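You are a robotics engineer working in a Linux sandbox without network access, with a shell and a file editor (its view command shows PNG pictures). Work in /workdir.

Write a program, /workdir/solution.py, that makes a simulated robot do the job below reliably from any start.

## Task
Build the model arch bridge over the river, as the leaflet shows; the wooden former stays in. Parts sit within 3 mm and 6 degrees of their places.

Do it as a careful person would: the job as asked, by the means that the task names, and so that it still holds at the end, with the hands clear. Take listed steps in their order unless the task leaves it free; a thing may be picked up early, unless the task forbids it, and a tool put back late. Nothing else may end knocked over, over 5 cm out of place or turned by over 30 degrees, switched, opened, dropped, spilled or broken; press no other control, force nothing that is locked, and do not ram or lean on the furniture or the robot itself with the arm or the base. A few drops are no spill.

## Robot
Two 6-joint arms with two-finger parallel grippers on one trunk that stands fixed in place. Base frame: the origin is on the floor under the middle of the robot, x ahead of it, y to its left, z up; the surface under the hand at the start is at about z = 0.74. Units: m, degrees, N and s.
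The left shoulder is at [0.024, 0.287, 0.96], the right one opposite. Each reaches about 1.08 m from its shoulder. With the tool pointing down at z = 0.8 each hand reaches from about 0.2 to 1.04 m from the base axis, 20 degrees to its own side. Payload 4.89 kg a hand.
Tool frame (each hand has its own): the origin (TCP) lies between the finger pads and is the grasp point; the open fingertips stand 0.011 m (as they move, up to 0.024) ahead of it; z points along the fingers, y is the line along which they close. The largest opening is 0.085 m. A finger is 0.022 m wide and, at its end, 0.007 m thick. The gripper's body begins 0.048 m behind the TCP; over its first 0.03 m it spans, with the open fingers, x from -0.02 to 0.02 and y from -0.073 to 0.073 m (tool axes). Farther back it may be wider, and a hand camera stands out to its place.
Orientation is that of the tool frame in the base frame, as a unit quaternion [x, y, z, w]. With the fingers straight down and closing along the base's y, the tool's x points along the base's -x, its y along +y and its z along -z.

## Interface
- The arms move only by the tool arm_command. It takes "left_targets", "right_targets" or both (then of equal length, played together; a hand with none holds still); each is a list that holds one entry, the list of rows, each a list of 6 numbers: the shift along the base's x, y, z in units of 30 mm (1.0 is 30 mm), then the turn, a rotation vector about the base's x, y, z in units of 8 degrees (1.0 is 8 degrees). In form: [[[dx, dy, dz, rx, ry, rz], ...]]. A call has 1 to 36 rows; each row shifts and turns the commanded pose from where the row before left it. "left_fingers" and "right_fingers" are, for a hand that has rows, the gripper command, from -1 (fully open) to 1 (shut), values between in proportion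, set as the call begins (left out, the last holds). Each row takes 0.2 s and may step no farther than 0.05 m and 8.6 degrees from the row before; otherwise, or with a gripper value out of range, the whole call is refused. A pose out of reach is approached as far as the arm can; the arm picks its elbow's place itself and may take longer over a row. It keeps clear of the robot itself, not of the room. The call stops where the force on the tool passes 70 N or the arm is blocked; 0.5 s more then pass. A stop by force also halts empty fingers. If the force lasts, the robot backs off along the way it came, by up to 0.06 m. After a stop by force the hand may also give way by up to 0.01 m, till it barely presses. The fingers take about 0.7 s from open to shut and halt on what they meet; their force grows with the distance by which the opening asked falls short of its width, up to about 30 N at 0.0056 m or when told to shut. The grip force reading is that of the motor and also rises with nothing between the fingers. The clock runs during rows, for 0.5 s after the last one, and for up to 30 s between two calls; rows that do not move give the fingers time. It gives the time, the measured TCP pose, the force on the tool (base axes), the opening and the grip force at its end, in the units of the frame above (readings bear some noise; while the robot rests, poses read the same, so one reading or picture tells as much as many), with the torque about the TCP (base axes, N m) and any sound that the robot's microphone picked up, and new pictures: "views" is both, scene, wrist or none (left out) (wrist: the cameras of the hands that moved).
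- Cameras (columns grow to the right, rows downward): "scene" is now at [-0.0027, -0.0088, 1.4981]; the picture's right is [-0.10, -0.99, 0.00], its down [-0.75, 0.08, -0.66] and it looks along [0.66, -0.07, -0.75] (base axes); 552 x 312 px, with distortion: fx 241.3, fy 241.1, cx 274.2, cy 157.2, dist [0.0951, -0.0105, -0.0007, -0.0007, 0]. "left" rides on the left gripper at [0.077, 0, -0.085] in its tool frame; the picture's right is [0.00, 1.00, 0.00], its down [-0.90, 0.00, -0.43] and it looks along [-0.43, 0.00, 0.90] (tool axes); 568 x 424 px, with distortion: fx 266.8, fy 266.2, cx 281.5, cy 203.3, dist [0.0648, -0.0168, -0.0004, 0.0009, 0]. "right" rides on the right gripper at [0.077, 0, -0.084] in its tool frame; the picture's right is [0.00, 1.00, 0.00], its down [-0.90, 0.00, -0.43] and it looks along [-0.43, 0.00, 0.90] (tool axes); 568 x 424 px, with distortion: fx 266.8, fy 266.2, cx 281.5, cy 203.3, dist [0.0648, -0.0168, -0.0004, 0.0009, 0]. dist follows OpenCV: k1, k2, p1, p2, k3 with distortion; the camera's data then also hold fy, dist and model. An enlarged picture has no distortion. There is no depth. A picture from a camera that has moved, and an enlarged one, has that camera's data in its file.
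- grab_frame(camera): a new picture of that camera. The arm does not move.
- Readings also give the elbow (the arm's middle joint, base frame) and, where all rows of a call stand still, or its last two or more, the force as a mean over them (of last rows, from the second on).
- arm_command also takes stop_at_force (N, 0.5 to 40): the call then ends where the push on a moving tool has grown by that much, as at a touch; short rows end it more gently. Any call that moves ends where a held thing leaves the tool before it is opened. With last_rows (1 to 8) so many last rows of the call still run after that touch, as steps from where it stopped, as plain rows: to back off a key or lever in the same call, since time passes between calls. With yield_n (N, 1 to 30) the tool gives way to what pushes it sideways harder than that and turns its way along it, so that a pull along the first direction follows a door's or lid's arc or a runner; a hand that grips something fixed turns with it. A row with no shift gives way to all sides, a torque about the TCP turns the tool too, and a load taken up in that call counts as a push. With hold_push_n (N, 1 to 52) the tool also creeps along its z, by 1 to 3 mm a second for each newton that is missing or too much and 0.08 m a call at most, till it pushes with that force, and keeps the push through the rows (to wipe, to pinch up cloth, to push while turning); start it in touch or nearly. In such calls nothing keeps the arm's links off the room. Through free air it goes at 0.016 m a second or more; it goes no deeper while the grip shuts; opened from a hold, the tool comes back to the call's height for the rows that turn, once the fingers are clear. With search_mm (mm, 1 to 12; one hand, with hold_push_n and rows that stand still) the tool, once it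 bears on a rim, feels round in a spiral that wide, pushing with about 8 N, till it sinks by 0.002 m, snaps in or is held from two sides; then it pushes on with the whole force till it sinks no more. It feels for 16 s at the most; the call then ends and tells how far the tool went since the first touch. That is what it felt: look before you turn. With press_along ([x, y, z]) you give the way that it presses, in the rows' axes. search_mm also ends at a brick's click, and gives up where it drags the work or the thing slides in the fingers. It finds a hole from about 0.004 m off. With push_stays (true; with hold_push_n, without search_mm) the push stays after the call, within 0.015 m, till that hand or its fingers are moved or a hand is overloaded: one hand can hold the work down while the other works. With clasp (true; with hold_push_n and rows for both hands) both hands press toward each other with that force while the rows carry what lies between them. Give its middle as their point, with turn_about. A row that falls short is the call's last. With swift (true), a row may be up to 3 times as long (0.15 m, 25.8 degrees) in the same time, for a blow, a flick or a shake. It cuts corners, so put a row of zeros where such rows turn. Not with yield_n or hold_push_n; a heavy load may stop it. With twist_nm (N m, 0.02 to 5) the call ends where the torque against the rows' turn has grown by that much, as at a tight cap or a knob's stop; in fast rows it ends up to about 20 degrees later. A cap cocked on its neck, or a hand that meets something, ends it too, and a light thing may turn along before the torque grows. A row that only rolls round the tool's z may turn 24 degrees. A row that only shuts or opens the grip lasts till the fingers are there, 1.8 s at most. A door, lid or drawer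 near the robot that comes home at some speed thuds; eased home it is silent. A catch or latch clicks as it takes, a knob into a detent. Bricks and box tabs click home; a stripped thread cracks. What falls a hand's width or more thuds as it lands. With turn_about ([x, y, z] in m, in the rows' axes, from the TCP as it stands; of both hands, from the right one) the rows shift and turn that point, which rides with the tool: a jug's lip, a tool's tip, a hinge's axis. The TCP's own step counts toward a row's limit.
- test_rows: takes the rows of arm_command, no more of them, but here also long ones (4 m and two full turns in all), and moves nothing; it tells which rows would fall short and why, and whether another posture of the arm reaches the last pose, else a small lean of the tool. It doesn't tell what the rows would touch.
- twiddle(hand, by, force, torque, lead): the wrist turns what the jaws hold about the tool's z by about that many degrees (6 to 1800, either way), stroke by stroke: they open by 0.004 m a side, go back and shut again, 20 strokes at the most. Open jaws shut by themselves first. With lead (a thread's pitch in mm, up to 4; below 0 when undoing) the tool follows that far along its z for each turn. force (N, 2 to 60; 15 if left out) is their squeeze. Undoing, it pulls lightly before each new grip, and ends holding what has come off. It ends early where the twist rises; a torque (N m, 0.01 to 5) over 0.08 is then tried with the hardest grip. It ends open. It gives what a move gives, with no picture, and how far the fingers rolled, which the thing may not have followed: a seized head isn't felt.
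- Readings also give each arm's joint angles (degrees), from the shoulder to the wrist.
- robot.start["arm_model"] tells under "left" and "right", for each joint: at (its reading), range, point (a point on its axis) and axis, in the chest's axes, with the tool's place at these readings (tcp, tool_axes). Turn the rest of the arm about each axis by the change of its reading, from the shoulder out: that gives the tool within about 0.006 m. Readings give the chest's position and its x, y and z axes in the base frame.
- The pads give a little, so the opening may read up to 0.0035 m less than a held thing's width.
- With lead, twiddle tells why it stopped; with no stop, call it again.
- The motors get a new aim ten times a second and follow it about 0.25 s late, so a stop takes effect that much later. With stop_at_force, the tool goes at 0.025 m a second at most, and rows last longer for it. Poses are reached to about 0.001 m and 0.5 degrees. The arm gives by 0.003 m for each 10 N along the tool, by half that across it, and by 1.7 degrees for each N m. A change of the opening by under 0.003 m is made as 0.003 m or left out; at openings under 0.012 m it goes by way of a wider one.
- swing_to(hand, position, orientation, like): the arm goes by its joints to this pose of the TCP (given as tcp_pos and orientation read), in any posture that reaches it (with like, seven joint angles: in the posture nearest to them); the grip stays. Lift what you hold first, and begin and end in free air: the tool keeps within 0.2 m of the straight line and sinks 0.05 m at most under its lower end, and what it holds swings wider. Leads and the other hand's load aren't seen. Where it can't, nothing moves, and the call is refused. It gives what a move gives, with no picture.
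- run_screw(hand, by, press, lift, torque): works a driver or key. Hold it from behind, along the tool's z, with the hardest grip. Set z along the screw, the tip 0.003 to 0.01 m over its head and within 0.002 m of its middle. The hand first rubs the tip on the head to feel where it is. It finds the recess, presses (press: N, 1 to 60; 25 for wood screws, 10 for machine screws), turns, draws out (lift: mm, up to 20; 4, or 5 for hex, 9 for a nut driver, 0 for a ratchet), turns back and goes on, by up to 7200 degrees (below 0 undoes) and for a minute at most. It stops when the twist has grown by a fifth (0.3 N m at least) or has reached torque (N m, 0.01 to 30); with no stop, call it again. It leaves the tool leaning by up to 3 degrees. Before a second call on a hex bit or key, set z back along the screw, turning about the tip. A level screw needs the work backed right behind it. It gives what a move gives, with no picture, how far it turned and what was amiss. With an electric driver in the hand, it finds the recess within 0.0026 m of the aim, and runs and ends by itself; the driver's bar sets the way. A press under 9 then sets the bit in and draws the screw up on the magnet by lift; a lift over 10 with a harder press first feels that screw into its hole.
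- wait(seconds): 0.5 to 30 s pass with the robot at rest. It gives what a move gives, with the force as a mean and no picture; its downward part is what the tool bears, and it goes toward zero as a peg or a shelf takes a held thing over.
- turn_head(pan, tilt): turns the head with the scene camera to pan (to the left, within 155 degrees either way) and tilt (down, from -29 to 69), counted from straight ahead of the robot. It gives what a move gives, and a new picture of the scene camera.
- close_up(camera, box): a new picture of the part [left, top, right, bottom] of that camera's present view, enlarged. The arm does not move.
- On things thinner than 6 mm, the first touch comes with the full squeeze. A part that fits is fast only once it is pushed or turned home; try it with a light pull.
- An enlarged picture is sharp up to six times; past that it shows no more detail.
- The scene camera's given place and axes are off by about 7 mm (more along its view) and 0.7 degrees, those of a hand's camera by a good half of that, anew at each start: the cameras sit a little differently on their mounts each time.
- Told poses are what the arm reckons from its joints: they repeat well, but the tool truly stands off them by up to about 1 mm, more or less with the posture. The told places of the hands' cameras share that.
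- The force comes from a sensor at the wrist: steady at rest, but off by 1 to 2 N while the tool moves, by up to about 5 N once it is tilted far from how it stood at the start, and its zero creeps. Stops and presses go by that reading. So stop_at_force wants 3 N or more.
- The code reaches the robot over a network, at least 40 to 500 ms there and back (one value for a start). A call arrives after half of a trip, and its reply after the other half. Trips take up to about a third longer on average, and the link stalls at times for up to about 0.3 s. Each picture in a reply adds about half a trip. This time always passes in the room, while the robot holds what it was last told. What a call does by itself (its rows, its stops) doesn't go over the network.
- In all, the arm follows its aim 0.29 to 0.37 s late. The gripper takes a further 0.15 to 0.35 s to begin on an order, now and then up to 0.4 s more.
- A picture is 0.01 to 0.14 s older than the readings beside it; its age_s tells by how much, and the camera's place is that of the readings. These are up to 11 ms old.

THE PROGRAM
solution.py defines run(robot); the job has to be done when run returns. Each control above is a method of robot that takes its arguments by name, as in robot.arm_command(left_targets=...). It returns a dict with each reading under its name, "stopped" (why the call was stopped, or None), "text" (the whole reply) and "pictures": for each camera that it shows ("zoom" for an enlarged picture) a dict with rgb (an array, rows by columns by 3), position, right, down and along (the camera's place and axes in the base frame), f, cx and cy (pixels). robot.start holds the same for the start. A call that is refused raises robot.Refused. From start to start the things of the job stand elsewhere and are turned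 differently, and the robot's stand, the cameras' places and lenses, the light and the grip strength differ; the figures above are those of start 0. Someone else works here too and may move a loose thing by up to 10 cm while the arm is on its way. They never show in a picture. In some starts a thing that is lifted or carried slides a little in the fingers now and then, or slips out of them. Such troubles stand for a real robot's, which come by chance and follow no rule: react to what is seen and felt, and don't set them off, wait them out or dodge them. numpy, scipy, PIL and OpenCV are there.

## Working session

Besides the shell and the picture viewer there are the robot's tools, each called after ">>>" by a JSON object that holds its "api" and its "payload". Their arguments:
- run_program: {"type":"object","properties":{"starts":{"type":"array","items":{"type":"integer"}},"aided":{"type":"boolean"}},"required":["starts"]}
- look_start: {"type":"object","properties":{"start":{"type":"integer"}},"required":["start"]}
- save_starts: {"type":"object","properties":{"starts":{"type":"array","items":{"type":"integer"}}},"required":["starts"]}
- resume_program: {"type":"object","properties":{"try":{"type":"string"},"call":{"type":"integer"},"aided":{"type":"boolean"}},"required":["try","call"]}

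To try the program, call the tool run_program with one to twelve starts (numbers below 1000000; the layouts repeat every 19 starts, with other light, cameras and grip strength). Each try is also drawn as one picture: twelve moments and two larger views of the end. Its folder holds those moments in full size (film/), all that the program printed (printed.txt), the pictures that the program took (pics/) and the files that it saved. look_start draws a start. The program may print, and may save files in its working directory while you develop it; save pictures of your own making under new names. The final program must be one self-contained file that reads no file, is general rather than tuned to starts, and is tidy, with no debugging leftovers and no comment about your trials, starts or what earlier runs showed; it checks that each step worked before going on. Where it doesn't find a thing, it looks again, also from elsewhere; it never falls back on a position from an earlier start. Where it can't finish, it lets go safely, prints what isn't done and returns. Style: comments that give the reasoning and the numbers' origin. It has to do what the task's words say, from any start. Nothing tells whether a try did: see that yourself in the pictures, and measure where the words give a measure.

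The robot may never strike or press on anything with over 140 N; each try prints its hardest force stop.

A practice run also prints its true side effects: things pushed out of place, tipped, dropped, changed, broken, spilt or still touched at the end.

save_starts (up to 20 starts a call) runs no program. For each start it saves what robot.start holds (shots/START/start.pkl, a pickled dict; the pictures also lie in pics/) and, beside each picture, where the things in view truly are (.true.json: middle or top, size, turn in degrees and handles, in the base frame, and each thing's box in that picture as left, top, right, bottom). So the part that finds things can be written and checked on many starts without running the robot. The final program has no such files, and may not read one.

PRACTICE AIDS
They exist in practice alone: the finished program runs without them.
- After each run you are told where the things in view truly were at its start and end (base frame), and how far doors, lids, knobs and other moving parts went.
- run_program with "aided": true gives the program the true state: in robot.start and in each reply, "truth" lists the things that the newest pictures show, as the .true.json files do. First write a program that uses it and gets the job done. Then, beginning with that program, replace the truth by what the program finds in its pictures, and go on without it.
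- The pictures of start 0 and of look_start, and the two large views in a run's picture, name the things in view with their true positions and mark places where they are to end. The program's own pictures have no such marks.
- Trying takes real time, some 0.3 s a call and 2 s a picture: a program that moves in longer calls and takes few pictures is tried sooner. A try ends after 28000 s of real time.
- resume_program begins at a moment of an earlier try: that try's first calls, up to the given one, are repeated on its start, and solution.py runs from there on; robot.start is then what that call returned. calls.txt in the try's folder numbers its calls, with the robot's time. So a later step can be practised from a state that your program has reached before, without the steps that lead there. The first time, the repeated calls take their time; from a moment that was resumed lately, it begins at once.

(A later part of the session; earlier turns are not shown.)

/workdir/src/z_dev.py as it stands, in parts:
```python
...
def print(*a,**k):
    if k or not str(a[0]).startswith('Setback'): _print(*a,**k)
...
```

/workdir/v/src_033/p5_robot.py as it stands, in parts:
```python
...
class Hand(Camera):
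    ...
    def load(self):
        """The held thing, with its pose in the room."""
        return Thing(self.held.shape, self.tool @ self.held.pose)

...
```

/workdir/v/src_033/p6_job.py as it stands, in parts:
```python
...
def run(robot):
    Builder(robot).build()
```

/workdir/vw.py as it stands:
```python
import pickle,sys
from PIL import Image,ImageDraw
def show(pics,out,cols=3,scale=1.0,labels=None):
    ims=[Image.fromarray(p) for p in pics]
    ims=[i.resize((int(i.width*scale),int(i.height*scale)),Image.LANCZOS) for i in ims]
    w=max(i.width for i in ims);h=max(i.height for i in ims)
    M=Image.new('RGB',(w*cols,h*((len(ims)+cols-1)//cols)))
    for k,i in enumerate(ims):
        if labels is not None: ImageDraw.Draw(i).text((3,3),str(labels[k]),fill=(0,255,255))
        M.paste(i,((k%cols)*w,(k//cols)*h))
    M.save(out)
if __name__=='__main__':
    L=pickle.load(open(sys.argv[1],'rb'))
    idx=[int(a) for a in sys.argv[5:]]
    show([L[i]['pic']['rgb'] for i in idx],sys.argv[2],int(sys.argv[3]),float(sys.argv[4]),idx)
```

>>> {"api": "run_program", "payload": {"starts": [95,96,97,98,99,100,101,102]}}

```text
start 95: the program ran to its end; ended at 1116 s after 394 calls; force stops 0; side effects: none; picture: runs/035_start95/film.png
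truly, at the start (base frame, m): brick abutment middle [0.473, 0.123, 0.765], turned 152.0 degrees; curved brick spandrel middle [0.68, 0.181, 0.763], turned 87.0 degrees; brick abutment middle [0.565, -0.105, 0.765], turned -105.0 degrees; curved brick spandrel middle [0.678, -0.23, 0.763], turned 115.0 degrees; wooden arch former middle [0.78, 0.179, 0.77], turned -20.0 degrees; brick arch segment middle [0.594, 0.007, 0.749], turned 33.0 degrees; brick arch segment middle [0.601, -0.184, 0.749], turned 153.0 degrees; brick arch segment middle [0.511, -0.005, 0.749], turned -88.0 degrees; brick arch segment middle [0.592, 0.194, 0.749], turned 162.0 degrees; keystone middle [0.617, 0.092, 0.749], turned -25.0 degrees; road deck middle [0.83, -0.026, 0.746], turned -93.0 degrees; parapet wall middle [0.744, 0.27, 0.751], turned -6.0 degrees; parapet wall middle [0.789, -0.354, 0.751], turned -11.0 degrees; model poplar tree middle [0.89, -0.173, 0.791], turned 177.0 degrees; model poplar tree middle [0.571, -0.252, 0.791], turned 131.0 degrees; brick gable middle [0.68, -0.433, 0.79], turned -90.0 degrees
truly, at the end (base frame, m): brick abutment middle [0.706, 0.05, 0.773], turned 90.0 degrees; curved brick spandrel middle [0.706, 0.038, 0.815], turned 90.0 degrees; brick abutment middle [0.706, -0.11, 0.773], turned -90.0 degrees; curved brick spandrel middle [0.706, -0.099, 0.815], turned -90.0 degrees; wooden arch former middle [0.706, -0.031, 0.78], turned 90.0 degrees; brick arch segment middle [0.706, -0.079, 0.797], turned -90.0 degrees; brick arch segment middle [0.705, -0.004, 0.813], turned -90.0 degrees; brick arch segment middle [0.706, 0.018, 0.797], turned 90.0 degrees; brick arch segment middle [0.706, -0.057, 0.813], turned 90.0 degrees; keystone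 middle [0.706, -0.03, 0.819], turned -90.0 degrees; road deck middle [0.705, -0.03, 0.834], turned -90.0 degrees; parapet wall middle [0.685, -0.03, 0.846], turned -90.0 degrees; parapet wall middle [0.725, -0.03, 0.846], turned -90.0 degrees; model poplar tree middle [0.759, -0.122, 0.795], turned -28.0 degrees; door panel middle [0.611, -0.523, 0.775], turned -90.0 degrees; plastered partition middle [0.611, -0.433, 0.79], turned -90.0 degrees
Setback: the arch segment isn't where it was thought to be.
Setback: the keystone is no longer in the fingers.
Setback: the tree is no longer in the fingers.

start 96: the program ran to its end; ended at 1243 s after 425 calls; force stops 0; side effects: none; picture: runs/035_start96/film.png
truly, at the start (base frame, m): brick abutment middle [0.61, 0.156, 0.765], turned 146.0 degrees; curved brick spandrel middle [0.767, 0.154, 0.763], turned 5.0 degrees; brick abutment middle [0.441, -0.334, 0.765], turned 38.0 degrees; curved brick spandrel middle [0.673, -0.265, 0.763], turned 105.0 degrees; wooden arch former middle [0.74, 0.221, 0.77], turned 6.0 degrees; brick arch segment middle [0.448, -0.159, 0.749], turned 133.0 degrees; brick arch segment middle [0.542, -0.059, 0.749], turned 10.0 degrees; brick arch segment middle [0.529, 0.122, 0.749], turned 105.0 degrees; brick arch segment middle [0.479, -0.01, 0.749], turned 98.0 degrees; keystone middle [0.549, -0.177, 0.749], turned 37.0 degrees; road deck middle [0.784, -0.018, 0.746], turned -86.0 degrees; parapet wall middle [0.683, 0.267, 0.751], turned 3.0 degrees; parapet wall middle [0.778, -0.363, 0.751], turned 179.0 degrees; model poplar tree middle [0.592, -0.243, 0.791], turned 99.0 degrees; model poplar tree middle [0.797, -0.218, 0.791], turned -81.0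 degrees; plastered partition middle [0.561, -0.433, 0.79], turned -90.0 degrees
truly, at the end (base frame, m): brick abutment middle [0.656, 0.05, 0.773], turned 90.0 degrees; curved brick spandrel middle [0.656, 0.038, 0.815], turned 90.0 degrees; brick abutment middle [0.656, -0.11, 0.773], turned -90.0 degrees; curved brick spandrel middle [0.656, -0.098, 0.815], turned -90.0 degrees; wooden arch former middle [0.656, -0.03, 0.78], turned 90.0 degrees; brick arch segment middle [0.657, -0.004, 0.813], turned -90.0 degrees; brick arch segment middle [0.657, 0.018, 0.797], turned 90.0 degrees; brick arch segment middle [0.656, -0.057, 0.813], turned 90.0 degrees; brick arch segment middle [0.656, -0.079, 0.797], turned 90.0 degrees; keystone middle [0.656, -0.03, 0.819], turned 90.0 degrees; road deck middle [0.655, -0.031, 0.834], turned 90.0 degrees; parapet wall middle [0.675, -0.031, 0.846], turned -90.0 degrees; parapet wall middle [0.636, -0.031, 0.846], turned -90.0 degrees; model poplar tree middle [0.71, -0.122, 0.795], turned 69.0 degrees; model poplar tree middle [0.709, 0.062, 0.795], turned -146.0 degrees; door panel middle [0.561, -0.523, 0.775], turned -90.0 degrees
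Setback: the tree is no longer in the fingers.

start 97: the program ran to its end; ended at 924 s after 316 calls; force stops 0; side effects: none; picture: runs/035_start97/film.png
truly, at the start (base frame, m): brick abutment middle [0.528, 0.152, 0.765], turned -94.0 degrees; curved brick spandrel middle [0.737, 0.322, 0.763], turned 107.0 degrees; brick abutment middle [0.635, -0.05, 0.765], turned 92.0 degrees; curved brick spandrel middle [0.711, -0.091, 0.763], turned -84.0 degrees; wooden arch former middle [0.84, 0.353, 0.77], turned -179.0 degrees; brick arch segment middle [0.552, 0.387, 0.749], turned 31.0 degrees; brick arch segment middle [0.63, 0.293, 0.749], turned -175.0 degrees; brick arch segment middle [0.607, 0.068, 0.749], turned 101.0 degrees; brick arch segment middle [0.557, -0.022, 0.749], turned -153.0 degrees; keystone middle [0.505, 0.277, 0.749], turned 94.0 degrees; road deck middle [0.843, 0.178, 0.746], turned 98.0 degrees; parapet wall middle [0.812, 0.409, 0.751], turned -10.0 degrees; parapet wall middle [0.767, -0.186, 0.751], turned -4.0 degrees; model poplar tree middle [0.497, -0.088, 0.791], turned -9.0 degrees; model poplar tree middle [0.585, 0.162, 0.791], turned 10.0 degrees; plastered partition middle [0.611, -0.283, 0.79], turned -90.0 degrees
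truly, at the end (base frame, m): brick abutment middle [0.706, 0.04, 0.773], turned -90.0 degrees; curved brick spandrel middle [0.706, 0.188, 0.815], turned 90.0 degrees; brick abutment middle [0.706, 0.2, 0.773], turned 90.0 degrees; curved brick spandrel middle [0.706, 0.051, 0.815], turned -90.0 degrees; wooden arch former middle [0.706, 0.12, 0.78], turned 90.0 degrees; brick arch segment middle [0.707, 0.168, 0.797], turned -90.0 degrees; brick arch segment middle [0.706, 0.093, 0.813], turned 90.0 degrees; brick arch segment middle [0.707, 0.147, 0.813], turned 90.0 degrees; brick arch segment middle [0.707, 0.072, 0.797], turned -90.0 degrees; keystone middle [0.707, 0.119, 0.819], turned -90.0 degrees; road deck middle [0.705, 0.12, 0.834], turned 90.0 degrees; parapet wall middle [0.685, 0.12, 0.846], turned 90.0 degrees; parapet wall middle [0.725, 0.12, 0.846], turned 90.0 degrees; model poplar tree middle [0.76, 0.212, 0.795], turned -18.0 degrees; door panel middle [0.611, -0.373, 0.775], turned -90.0 degrees; goods shed base middle [0.695, -0.55, 0.75], turned -90.0 degrees

start 98: the program ran to its end; ended at 797 s after 313 calls; force stops 0; side effects: none; picture: runs/035_start98/film.png
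truly, at the start (base frame, m): brick abutment middle [0.495, 0.154, 0.765], turned -21.0 degrees; curved brick spandrel middle [0.653, 0.237, 0.763], turned 15.0 degrees; brick abutment middle [0.542, -0.09, 0.765], turned 42.0 degrees; curved brick spandrel middle [0.67, -0.191, 0.763], turned -72.0 degrees; wooden arch former middle [0.822, 0.306, 0.77], turned -91.0 degrees; brick arch segment middle [0.597, 0.128, 0.749], turned 107.0 degrees; brick arch segment middle [0.521, 0.039, 0.749], turned 153.0 degrees; brick arch segment middle [0.825, 0.209, 0.749], turned -60.0 degrees; brick arch segment middle [0.572, -0.19, 0.749], turned 52.0 degrees; keystone middle [0.622, -0.033, 0.749], turned -44.0 degrees; road deck middle [0.844, -0.003, 0.746], turned -83.0 degrees; parapet wall middle [0.582, 0.314, 0.751], turned 7.0 degrees; parapet wall middle [0.49, -0.264, 0.751], turned 11.0 degrees; model poplar tree middle [0.854, -0.218, 0.791], turned 134.0 degrees; model poplar tree middle [0.852, -0.297, 0.791], turned 47.0 degrees; plastered partition middle [0.611, -0.383, 0.79], turned -90.0 degrees
truly, at the end (base frame, m): brick abutment middle [0.706, 0.1, 0.773], turned 90.0 degrees; curved brick spandrel middle [0.706, 0.088, 0.815], turned 90.0 degrees; brick abutment middle [0.706, -0.06, 0.773], turned -90.0 degrees; curved brick spandrel middle [0.706, -0.049, 0.815], turned -90.0 degrees; wooden arch former middle [0.706, 0.02, 0.78], turned 90.0 degrees; brick arch segment middle [0.706, -0.029, 0.797], turned -90.0 degrees; brick arch segment middle [0.706, 0.047, 0.813], turned -90.0 degrees; brick arch segment middle [0.706, -0.007, 0.813], turned 90.0 degrees; brick arch segment middle [0.706, 0.068, 0.797], turned 90.0 degrees; keystone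 middle [0.706, 0.02, 0.819], turned 90.0 degrees; road deck middle [0.706, 0.019, 0.834], turned -90.0 degrees; parapet wall middle [0.726, 0.019, 0.846], turned -90.0 degrees; parapet wall middle [0.686, 0.019, 0.846], turned 90.0 degrees; model poplar tree middle [0.759, -0.072, 0.795], turned -71.0 degrees; door panel middle [0.611, -0.473, 0.775], turned -90.0 degrees; plastered partition middle [0.611, -0.383, 0.79], turned -90.0 degrees

start 99: the program ran to its end; ended at 1062 s after 388 calls; force stops 0; side effects: none; picture: runs/035_start99/film.png
truly, at the start (base frame, m): brick abutment middle [0.701, 0.207, 0.765], turned 96.0 degrees; curved brick spandrel middle [0.784, 0.176, 0.763], turned 107.0 degrees; brick abutment middle [0.686, -0.23, 0.765], turned 24.0 degrees; curved brick spandrel middle [0.796, -0.223, 0.763], turned 15.0 degrees; wooden arch former middle [0.612, -0.026, 0.77], turned -173.0 degrees; brick arch segment middle [0.863, 0.132, 0.749], turned -9.0 degrees; brick arch segment middle [0.736, -0.364, 0.749], turned -98.0 degrees; brick arch segment middle [0.57, 0.145, 0.749], turned -131.0 degrees; brick arch segment middle [0.601, -0.274, 0.749], turned 49.0 degrees; keystone middle [0.634, 0.042, 0.749], turned -56.0 degrees; road deck middle [0.941, 0.101, 0.746], turned -88.0 degrees; parapet wall middle [0.866, 0.266, 0.751], turned 11.0 degrees; parapet wall middle [0.88, -0.33, 0.751], turned 0.0 degrees; model poplar tree middle [0.62, -0.098, 0.791], turned -5.0 degrees; model poplar tree middle [0.932, -0.159, 0.791], turned 171.0 degrees; plastered partition middle [0.711, -0.433, 0.79], turned -90.0 degrees
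truly, at the end (base frame, m): brick abutment middle [0.806, 0.05, 0.773], turned 90.0 degrees; curved brick spandrel middle [0.806, 0.038, 0.815], turned 90.0 degrees; brick abutment middle [0.806, -0.11, 0.773], turned -90.0 degrees; curved brick spandrel middle [0.806, -0.098, 0.815], turned -90.0 degrees; wooden arch former middle [0.806, -0.03, 0.78], turned -90.0 degrees; brick arch segment middle [0.806, -0.003, 0.813], turned 90.0 degrees; brick arch segment middle [0.806, -0.057, 0.813], turned -90.0 degrees; brick arch segment middle [0.807, 0.018, 0.797], turned -90.0 degrees; brick arch segment middle [0.806, -0.079, 0.797], turned -90.0 degrees; keystone middle [0.806, -0.03, 0.819], turned -90.0 degrees; road deck middle [0.806, -0.029, 0.834], turned -90.0 degrees; parapet wall middle [0.786, -0.03, 0.846], turned 90.0 degrees; parapet wall middle [0.826, -0.03, 0.846], turned 90.0 degrees; model poplar tree middle [0.859, 0.062, 0.795], turned -80.0 degrees; model poplar tree middle [0.859, -0.122, 0.795], turned -29.0 degrees; door panel middle [0.711, -0.523, 0.775], turned -90.0 degrees
Setback: the abutment is no longer in the fingers.
Setback: the spandrel is no longer in the fingers.
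Setback: the spandrel lies a little elsewhere.

start 100: the program ran to its end; ended at 985 s after 361 calls; force stops 0; side effects: none; picture: runs/035_start100/film.png
truly, at the start (base frame, m): brick abutment middle [0.719, 0.262, 0.765], turned 16.0 degrees; curved brick spandrel middle [0.819, 0.219, 0.763], turned 87.0 degrees; brick abutment middle [0.616, -0.204, 0.765], turned -155.0 degrees; curved brick spandrel middle [0.806, -0.203, 0.763], turned 70.0 degrees; wooden arch former middle [0.889, 0.212, 0.77], turned -86.0 degrees; brick arch segment middle [0.958, 0.235, 0.749], turned -26.0 degrees; brick arch segment middle [0.689, -0.113, 0.749], turned 152.0 degrees; brick arch segment middle [0.575, 0.203, 0.749], turned 87.0 degrees; brick arch segment middle [0.734, -0.032, 0.749], turned -10.0 degrees; keystone middle [0.663, 0.097, 0.749], turned 93.0 degrees; road deck middle [0.937, 0.026, 0.746], turned -94.0 degrees; parapet wall middle [0.904, 0.307, 0.751], turned 6.0 degrees; parapet wall middle [0.98, -0.252, 0.751], turned 17.0 degrees; model poplar tree middle [0.735, 0.094, 0.791], turned 157.0 degrees; model poplar tree middle [0.615, 0.038, 0.791], turned 67.0 degrees; plastered partition middle [0.711, -0.383, 0.79], turned -90.0 degrees
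truly, at the end (base frame, m): brick abutment middle [0.806, 0.1, 0.773], turned 90.0 degrees; curved brick spandrel middle [0.806, 0.088, 0.815], turned 90.0 degrees; brick abutment middle [0.806, -0.06, 0.773], turned -90.0 degrees; curved brick spandrel middle [0.806, -0.048, 0.815], turned -90.0 degrees; wooden arch former middle [0.806, 0.02, 0.78], turned 90.0 degrees; brick arch segment middle [0.806, -0.007, 0.813], turned -90.0 degrees; brick arch segment middle [0.806, 0.046, 0.813], turned -90.0 degrees; brick arch segment middle [0.807, -0.029, 0.797], turned -90.0 degrees; brick arch segment middle [0.806, 0.068, 0.797], turned 90.0 degrees; keystone middle [0.806, 0.02, 0.819], turned 90.0 degrees; road deck middle [0.806, 0.021, 0.834], turned -90.0 degrees; parapet wall middle [0.826, 0.021, 0.846], turned -90.0 degrees; parapet wall middle [0.786, 0.021, 0.846], turned 90.0 degrees; model poplar tree middle [0.859, 0.111, 0.795], turned 6.0 degrees; door panel middle [0.711, -0.473, 0.775], turned -90.0 degrees
Setback: the arch segment isn't where it was thought to be.

start 101: the program ran to its end; ended at 1063 s after 404 calls; force stops 0; side effects: none; picture: runs/035_start101/film.png
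truly, at the start (base frame, m): brick abutment middle [0.668, 0.263, 0.765], turned -73.0 degrees; curved brick spandrel middle [0.758, 0.288, 0.763], turned 116.0 degrees; brick abutment middle [0.504, -0.107, 0.765], turned 95.0 degrees; curved brick spandrel middle [0.679, -0.15, 0.763], turned 121.0 degrees; wooden arch former middle [0.855, 0.276, 0.77], turned -127.0 degrees; brick arch segment middle [0.847, 0.039, 0.749], turned -176.0 degrees; brick arch segment middle [0.601, -0.139, 0.749], turned 157.0 degrees; brick arch segment middle [0.663, 0.185, 0.749], turned 131.0 degrees; brick arch segment middle [0.639, 0.027, 0.749], turned 34.0 degrees; keystone middle [0.661, 0.119, 0.749], turned 85.0 degrees; road deck middle [0.545, 0.09, 0.746], turned 78.0 degrees; parapet wall middle [0.741, 0.372, 0.751], turned -8.0 degrees; parapet wall middle [0.773, -0.243, 0.751], turned 168.0 degrees; model poplar tree middle [0.874, 0.165, 0.791], turned -96.0 degrees; model poplar tree middle [0.823, -0.072, 0.791], turned -2.0 degrees; plastered partition middle [0.661, -0.333, 0.79], turned -90.0 degrees
truly, at the end (base frame, m): brick abutment middle [0.756, -0.01, 0.773], turned -90.0 degrees; curved brick spandrel middle [0.756, 0.138, 0.815], turned 90.0 degrees; brick abutment middle [0.756, 0.15, 0.773], turned 90.0 degrees; curved brick spandrel middle [0.756, 0.002, 0.815], turned -90.0 degrees; wooden arch former middle [0.756, 0.07, 0.78], turned 90.0 degrees; brick arch segment middle [0.756, 0.097, 0.813], turned -90.0 degrees; brick arch segment middle [0.758, 0.118, 0.797], turned -90.0 degrees; brick arch segment middle [0.756, 0.043, 0.813], turned -90.0 degrees; brick arch segment middle [0.756, 0.021, 0.797], turned -90.0 degrees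; keystone middle [0.756, 0.07, 0.819], turned -90.0 degrees; road deck middle [0.756, 0.069, 0.834], turned 90.0 degrees; parapet wall middle [0.776, 0.069, 0.846], turned 90.0 degrees; parapet wall middle [0.736, 0.069, 0.846], turned -90.0 degrees; model poplar tree middle [0.809, 0.162, 0.795], turned -3.0 degrees; model poplar tree middle [0.809, -0.023, 0.795], turned 14.0 degrees; door panel middle [0.661, -0.423, 0.775], turned -90.0 degrees
Setback: the keystone is no longer in the fingers.
Setback: the keystone is no longer in the fingers.

start 102: the program ran to its end; ended at 1120 s after 429 calls; force stops 0; side effects: none; picture: runs/035_start102/film.png
truly, at the start (base frame, m): brick abutment middle [0.72, 0.207, 0.765], turned 175.0 degrees; curved brick spandrel middle [0.798, 0.182, 0.763], turned 102.0 degrees; brick abutment middle [0.621, -0.129, 0.765], turned 165.0 degrees; curved brick spandrel middle [0.721, -0.121, 0.763], turned 141.0 degrees; wooden arch former middle [0.883, 0.171, 0.77], turned -86.0 degrees; brick arch segment middle [0.693, 0.009, 0.749], turned 17.0 degrees; brick arch segment middle [0.609, 0.019, 0.749], turned -49.0 degrees; brick arch segment middle [0.944, 0.143, 0.749], turned -155.0 degrees; brick arch segment middle [0.602, 0.147, 0.749], turned 57.0 degrees; keystone middle [0.761, -0.274, 0.749], turned -37.0 degrees; road deck middle [0.938, -0.109, 0.746], turned -85.0 degrees; parapet wall middle [0.845, 0.272, 0.751], turned 5.0 degrees; parapet wall middle [0.733, -0.343, 0.751], turned -7.0 degrees; model poplar tree middle [0.962, -0.28, 0.791], turned 89.0 degrees; model poplar tree middle [0.514, -0.103, 0.791], turned 137.0 degrees; plastered partition middle [0.711,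 -0.433, 0.79], turned -90.0 degrees
truly, at the end (base frame, m): brick abutment middle [0.805, 0.05, 0.773], turned 90.0 degrees; curved brick spandrel middle [0.806, 0.038, 0.815], turned 90.0 degrees; brick abutment middle [0.806, -0.11, 0.773], turned -90.0 degrees; curved brick spandrel middle [0.806, -0.098, 0.815], turned -90.0 degrees; wooden arch former middle [0.806, -0.03, 0.78], turned -90.0 degrees; brick arch segment middle [0.806, -0.003, 0.813], turned 90.0 degrees; brick arch segment middle [0.806, -0.079, 0.797], turned -90.0 degrees; brick arch segment middle [0.806, 0.018, 0.797], turned -90.0 degrees; brick arch segment middle [0.805, -0.057, 0.813], turned 90.0 degrees; keystone middle [0.807, -0.03, 0.819], turned 90.0 degrees; road deck middle [0.806, -0.03, 0.834], turned -90.0 degrees; parapet wall middle [0.786, -0.03, 0.846], turned -90.0 degrees; parapet wall middle [0.826, -0.03, 0.846], turned -90.0 degrees; model poplar tree middle [0.86, -0.123, 0.795], turned -121.0 degrees; model poplar tree middle [0.86, 0.063, 0.795], turned -161.0 degrees; door panel middle [0.711, -0.523, 0.775], turned -90.0 degrees
Setback: the arch segment isn't where it was thought to be.
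Setback: the arch segment is no longer in the fingers.
Setback: the arch segment doesn't look right in its seat.
```

```bash
cd /workdir && md5sum solution.py v/final_035.py; cat t38.py; for s in 95 97 98 100; do ls runs/035_start$s/pics/*.png | tail -4; ls runs/035_start$s/film; done
```

```text
b27d065119129a6482b15083aa5280a0  solution.py
b27d065119129a6482b15083aa5280a0  v/final_035.py
# t38.py run cols scale n... : the program's own pictures
import sys,glob,json,numpy as np
from PIL import Image
from vw import show
d=glob.glob('runs/'+sys.argv[1]+'*')[0]
if len(sys.argv)==2 or sys.argv[2]=='-':
    a,b=(int(x) for x in sys.argv[3:5]) if len(sys.argv)>2 else (0,9999)
    o=[]
    for f in sorted(glob.glob(d+'/pics/*_zoom.json'),key=lambda f:int(f.split('/')[-1].split('_')[0])):
        n=int(f.split('/')[-1].split('_')[0]);j=json.load(open(f));p=np.array(j['position'])*1000;al=np.array(j['along'])
        if a<=n<=b and p[2]<1400: o.append('%d:%d,%d,h%d'%(n,*(p+al*(760-p[2])/al[2])[:2],p[2]-740))
    print(*o)
else:
    show([np.array(Image.open(glob.glob(f'{d}/pics/{int(n):03d}_zoom.png')[0]).convert('RGB')) for n in sys.argv[4:]],'v/o.png',int(sys.argv[2]),float(sys.argv[3]),sys.argv[4:])
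runs/035_start95/pics/441_zoom.png
runs/035_start95/pics/442_zoom.png
runs/035_start95/pics/444_zoom.png
runs/035_start95/pics/445_zoom.png
00_0s.png
01_37s.png
02_73s.png
03_120s.png
04_195s.png
05_244s.png
06_344s.png
07_446s.png
08_624s.png
09_872s.png
10_970s.png
11_1116s.png
runs/035_start97/pics/357_zoom.png
runs/035_start97/pics/358_zoom.png
runs/035_start97/pics/360_zoom.png
runs/035_start97/pics/361_zoom.png
00_0s.png
01_30s.png
02_73s.png
03_107s.png
04_141s.png
05_205s.png
06_285s.png
07_371s.png
08_465s.png
09_575s.png
10_762s.png
11_924s.png
runs/035_start98/pics/352_zoom.png
runs/035_start98/pics/353_zoom.png
runs/035_start98/pics/356_zoom.png
runs/035_start98/pics/357_zoom.png
00_0s.png
01_28s.png
02_60s.png
03_94s.png
04_125s.png
05_188s.png
06_245s.png
07_305s.png
08_384s.png
09_513s.png
10_672s.png
11_797s.png
runs/035_start100/pics/404_zoom.png
runs/035_start100/pics/405_zoom.png
runs/035_start100/pics/407_zoom.png
runs/035_start100/pics/408_zoom.png
00_0s.png
01_26s.png
02_73s.png
03_103s.png
04_133s.png
05_200s.png
06_295s.png
07_384s.png
08_477s.png
09_603s.png
10_848s.png
11_985s.png
```

```bash
cd /workdir && cat > endview.py <<'EOF'
# endview.py out run... : per run, the last hand pictures (final check) side by side
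import sys,glob,json,numpy as np
from PIL import Image
from vw import show
ims=[];lab=[]
for r in sys.argv[2:]:
    d='runs/'+r
    fs=sorted(glob.glob(d+'/pics/*_zoom.json'),key=lambda f:int(f.split('/')[-1].split('_')[0]))
    hand=[f for f in fs if json.load(open(f))['position'][2]<1.4]
    # the last picture of each hand position
    seen={}
    for f in hand[::-1]:
        k=tuple(np.round(json.load(open(f))['position'],2))
        if k not in seen and len(seen)==2: break
        seen.setdefault(k,[]).append(f)
    for k,v in seen.items():
        print(r,k,[x.split('/')[-1][:3] for x in v])
        for f in v[::-1]:
            ims.append(np.array(Image.open(f.replace('.json','.png')).convert('RGB')));lab.append(r[4:]+':'+f.split('/')[-1][:3])
show(ims,sys.argv[1],4,.7,lab)
EOF
python3 endview.py v/o.png 035_start95 035_start97 035_start98 035_start100
```

```text
035_start95 (np.float64(0.72), np.float64(0.09), np.float64(1.1)) ['442', '441', '440', '439']
035_start95 (np.float64(0.72), np.float64(-0.15), np.float64(1.1)) ['436', '435', '434', '433']
035_start97 (np.float64(0.72), np.float64(-0.01), np.float64(1.1)) ['358', '357', '356', '355']
035_start97 (np.float64(0.72), np.float64(0.25), np.float64(1.1)) ['351', '350', '349', '348']
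035_start98 (np.float64(0.72), np.float64(-0.11), np.float64(1.1)) ['353', '352', '351', '350']
035_start98 (np.float64(0.72), np.float64(0.14), np.float64(1.1)) ['347', '346', '345', '344']
035_start100 (np.float64(0.77), np.float64(-0.13), np.float64(1.08)) ['405', '404', '403', '402']
035_start100 (np.float64(0.82), np.float64(0.15), np.float64(1.1)) ['399', '398', '397', '396']
```

View /workdir/v/o.png

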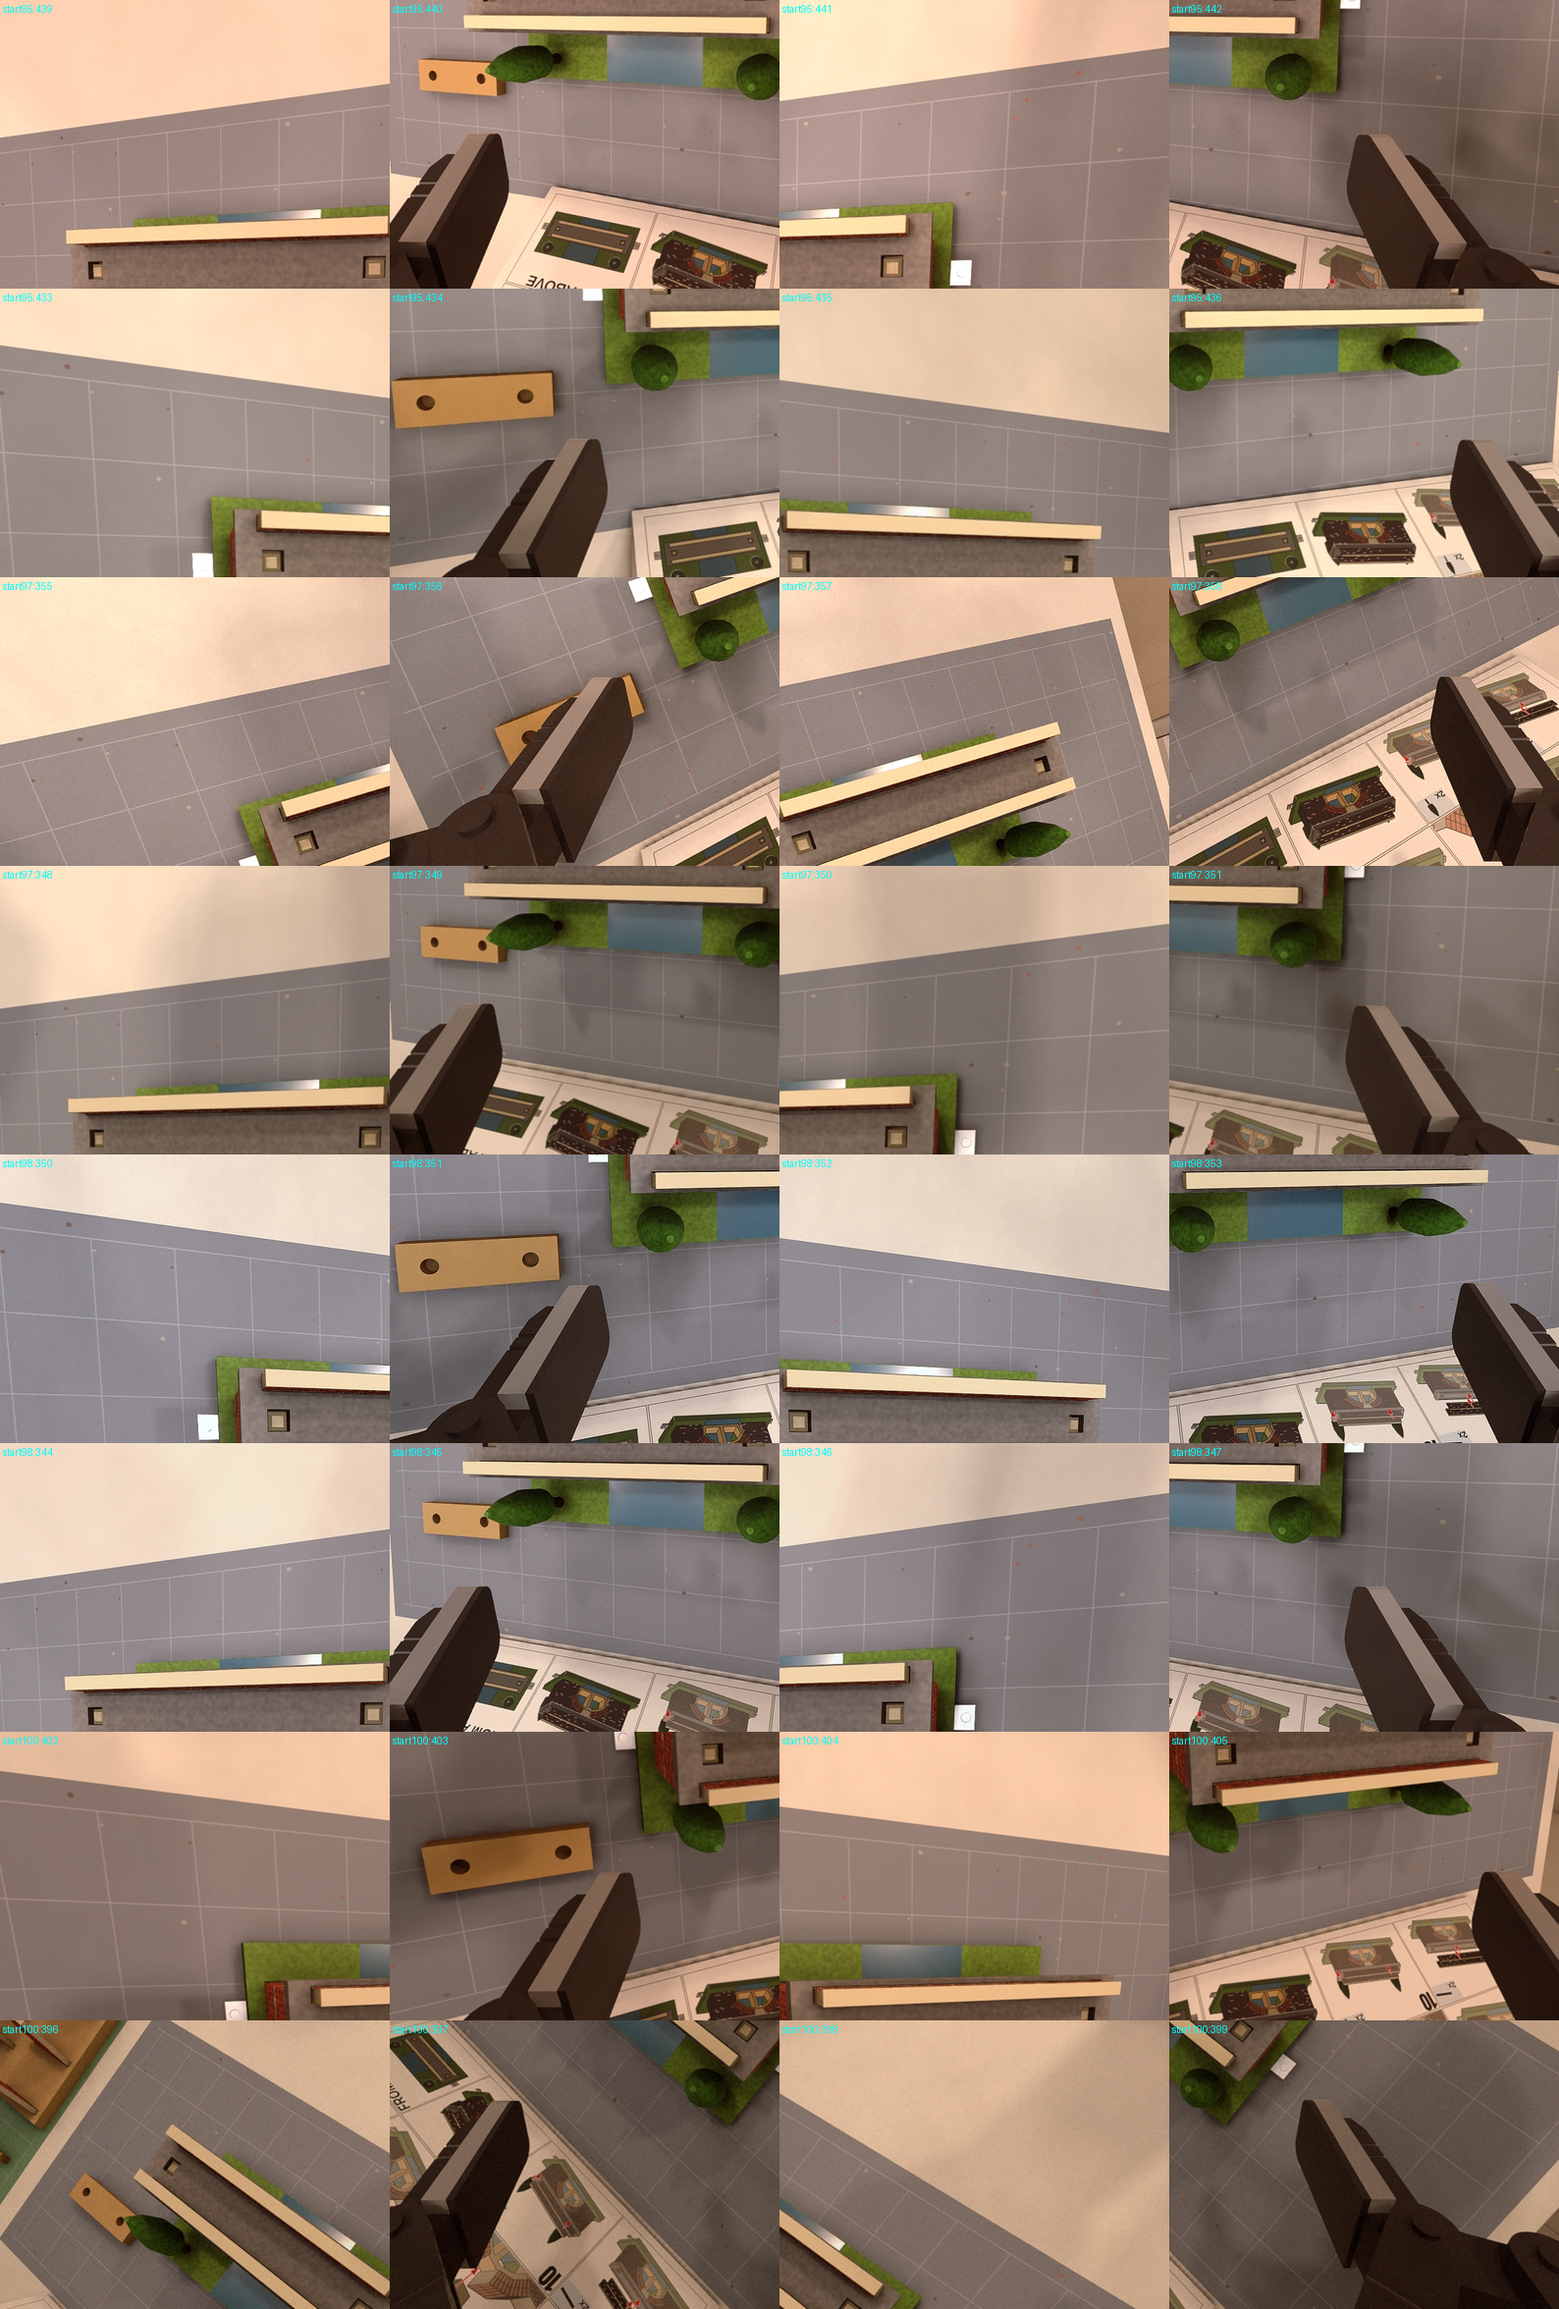

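```bash
cd /workdir; python3 t38.py 035_start101 - 90 300; cat runs/035_start101/printed.txt; sed -n 420,700p solution.py | grep -n -E "^def |^class " ; grep -n -A22 "^def slid_out" solution.py; grep -n -A16 "^def refound" solution.py
```

```text
95:753,0,h155 104:754,-9,h179 107:854,275,h179 113:753,71,h175 122:753,61,h198 128:628,-152,h172 134:754,105,h162 142:754,87,h188 146:664,43,h172 153:752,31,h163 161:754,48,h187 165:672,171,h129 171:754,53,h215 180:754,49,h237 183:827,36,h134 189:753,76,h218 197:754,80,h242 202:663,138,h152 208:711,116,h359 209:711,116,h359 210:711,116,h359 211:711,116,h359 215:712,103,h358 216:712,103,h358 217:712,103,h358 218:712,103,h358 227:690,143,h176 238:731,95,h358 239:731,95,h358 240:731,95,h358 241:731,95,h358 244:732,82,h359 245:732,82,h359 246:732,82,h359 247:732,82,h359 253:763,121,h235 259:754,122,h225 267:754,121,h247 270:802,74,h358 271:802,74,h358 272:802,74,h358 273:802,75,h358 277:798,37,h359 278:798,37,h359 279:798,37,h359 280:798,37,h359 286:610,202,h113 292:756,147,h225 300:755,157,h248
Setback: the keystone is no longer in the fingers.
Setback: the keystone is no longer in the fingers.
25:def sample(image, pixels):
31:def stitched(views):
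49:class Edges:
59:def find_edges(view, thing, others, reach):
90:def fit(arrange, spread, others=(), reaches=(4, 2.5, 1.5, 1, 0.7)):
131:def fitted(views, thing, others, spread, frame=None, **options):
144:def best_fit(views, thing, others, spread, frame, leaps):
161:def refound(views, thing, others):
173:def nearby(views, thing, others):
196:def tones_of(rgb, grey):
202:def grey_in(view, points):
210:def likelihood(tones, material, shaded):
219:def outline(shape, sight):
229:def leading(scores, places, count):
239:def distinct(things, count):
250:class Finder:
799:def slid_out(finders, wedge, others):
800-    """A covered wedge where the pictures show it. It can move only across the bridge."""
801-    def evidence(thing):
802-        score, shown = verdict(finders, refitted(finders, thing, others), others)
803-        return (score - 0.5) * shown
804-
805-    views = [finder.view for finder in finders]
806-    places = [wedge.pose @ shift(y=y) for y in (-5, 5, -10, 10, -15, 15)]
807-    best = max((fitted(views, Thing(wedge.shape, place), others, (1, 2.5, 0.5, 0.5, 0.5, 4), place)
808-                for place in places), key=evidence)
809-    return best if evidence(best) > evidence(wedge) + 0.1 and apart(best, wedge) > 5 else wedge
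810-
811-
812-def has_room(thing, known):
813-    """Whether a thing could be there beside the known ones. The models lack their holes, up to 9.5 mm deep."""
814-    for other in known:
815-        local = apply(inv(other.pose), np.vstack([thing.middle, thing.corners]))
816-        if overlap(thing, other, 10) or outside(other.shape.solids, local[0]) < 0:
817-            return False
818-        if other.shape is BASE:  # too thin for that test, so each corner has to stay over its floor
819-            holes = norm(np.c_[abs(local[:, 0]) - 92, local[:, 1] + 54], axis=1) < 9
820-            floor = np.select([holes, ~over_base(local, -4), abs(local[:, 1]) < 26], [4, 0, 8], 13.5)
821-            if (local[:, 2] < floor - 5).any():
580:def refound(views, thing, others):
581-    """A thing that should be in its seat, where the pictures show it."""
582-    leaps = [size * axis for axis in np.eye(6) for size in (5, -5, 10, -10)]
583-    leaps = [np.zeros(6)] + [leap for leap in leaps if leap[2] >= 0]  # it can't sink into its seat
584-    if not thing.shape.alike:  # a tree can lean any way in its hole
585-        leaps += [np.r_[0, 0, 0, x, y, 0] for x in (-7, 7) for y in (-7, 7)]
586-    return best_fit(views, thing, others, (1.5, 1.5, 1, 3, 3, 3), thing.pose, leaps)
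587-
588-
589-ON_TABLE = (5, 5, 0.01, 0.01, 0.01, 8)  # a spread that lets a thing slide and turn only
590-
591-
592-def nearby(views, thing, others):
593-    """A loose thing where the pictures show it, within about 8 mm."""
594-    leaps = [np.zeros(6)] + [size * np.eye(6)[axis] for axis in (0, 1, 5) for size in (5, -5)]
595-    return best_fit(views, thing, others, ON_TABLE, pose(thing.middle), leaps)
596-
```

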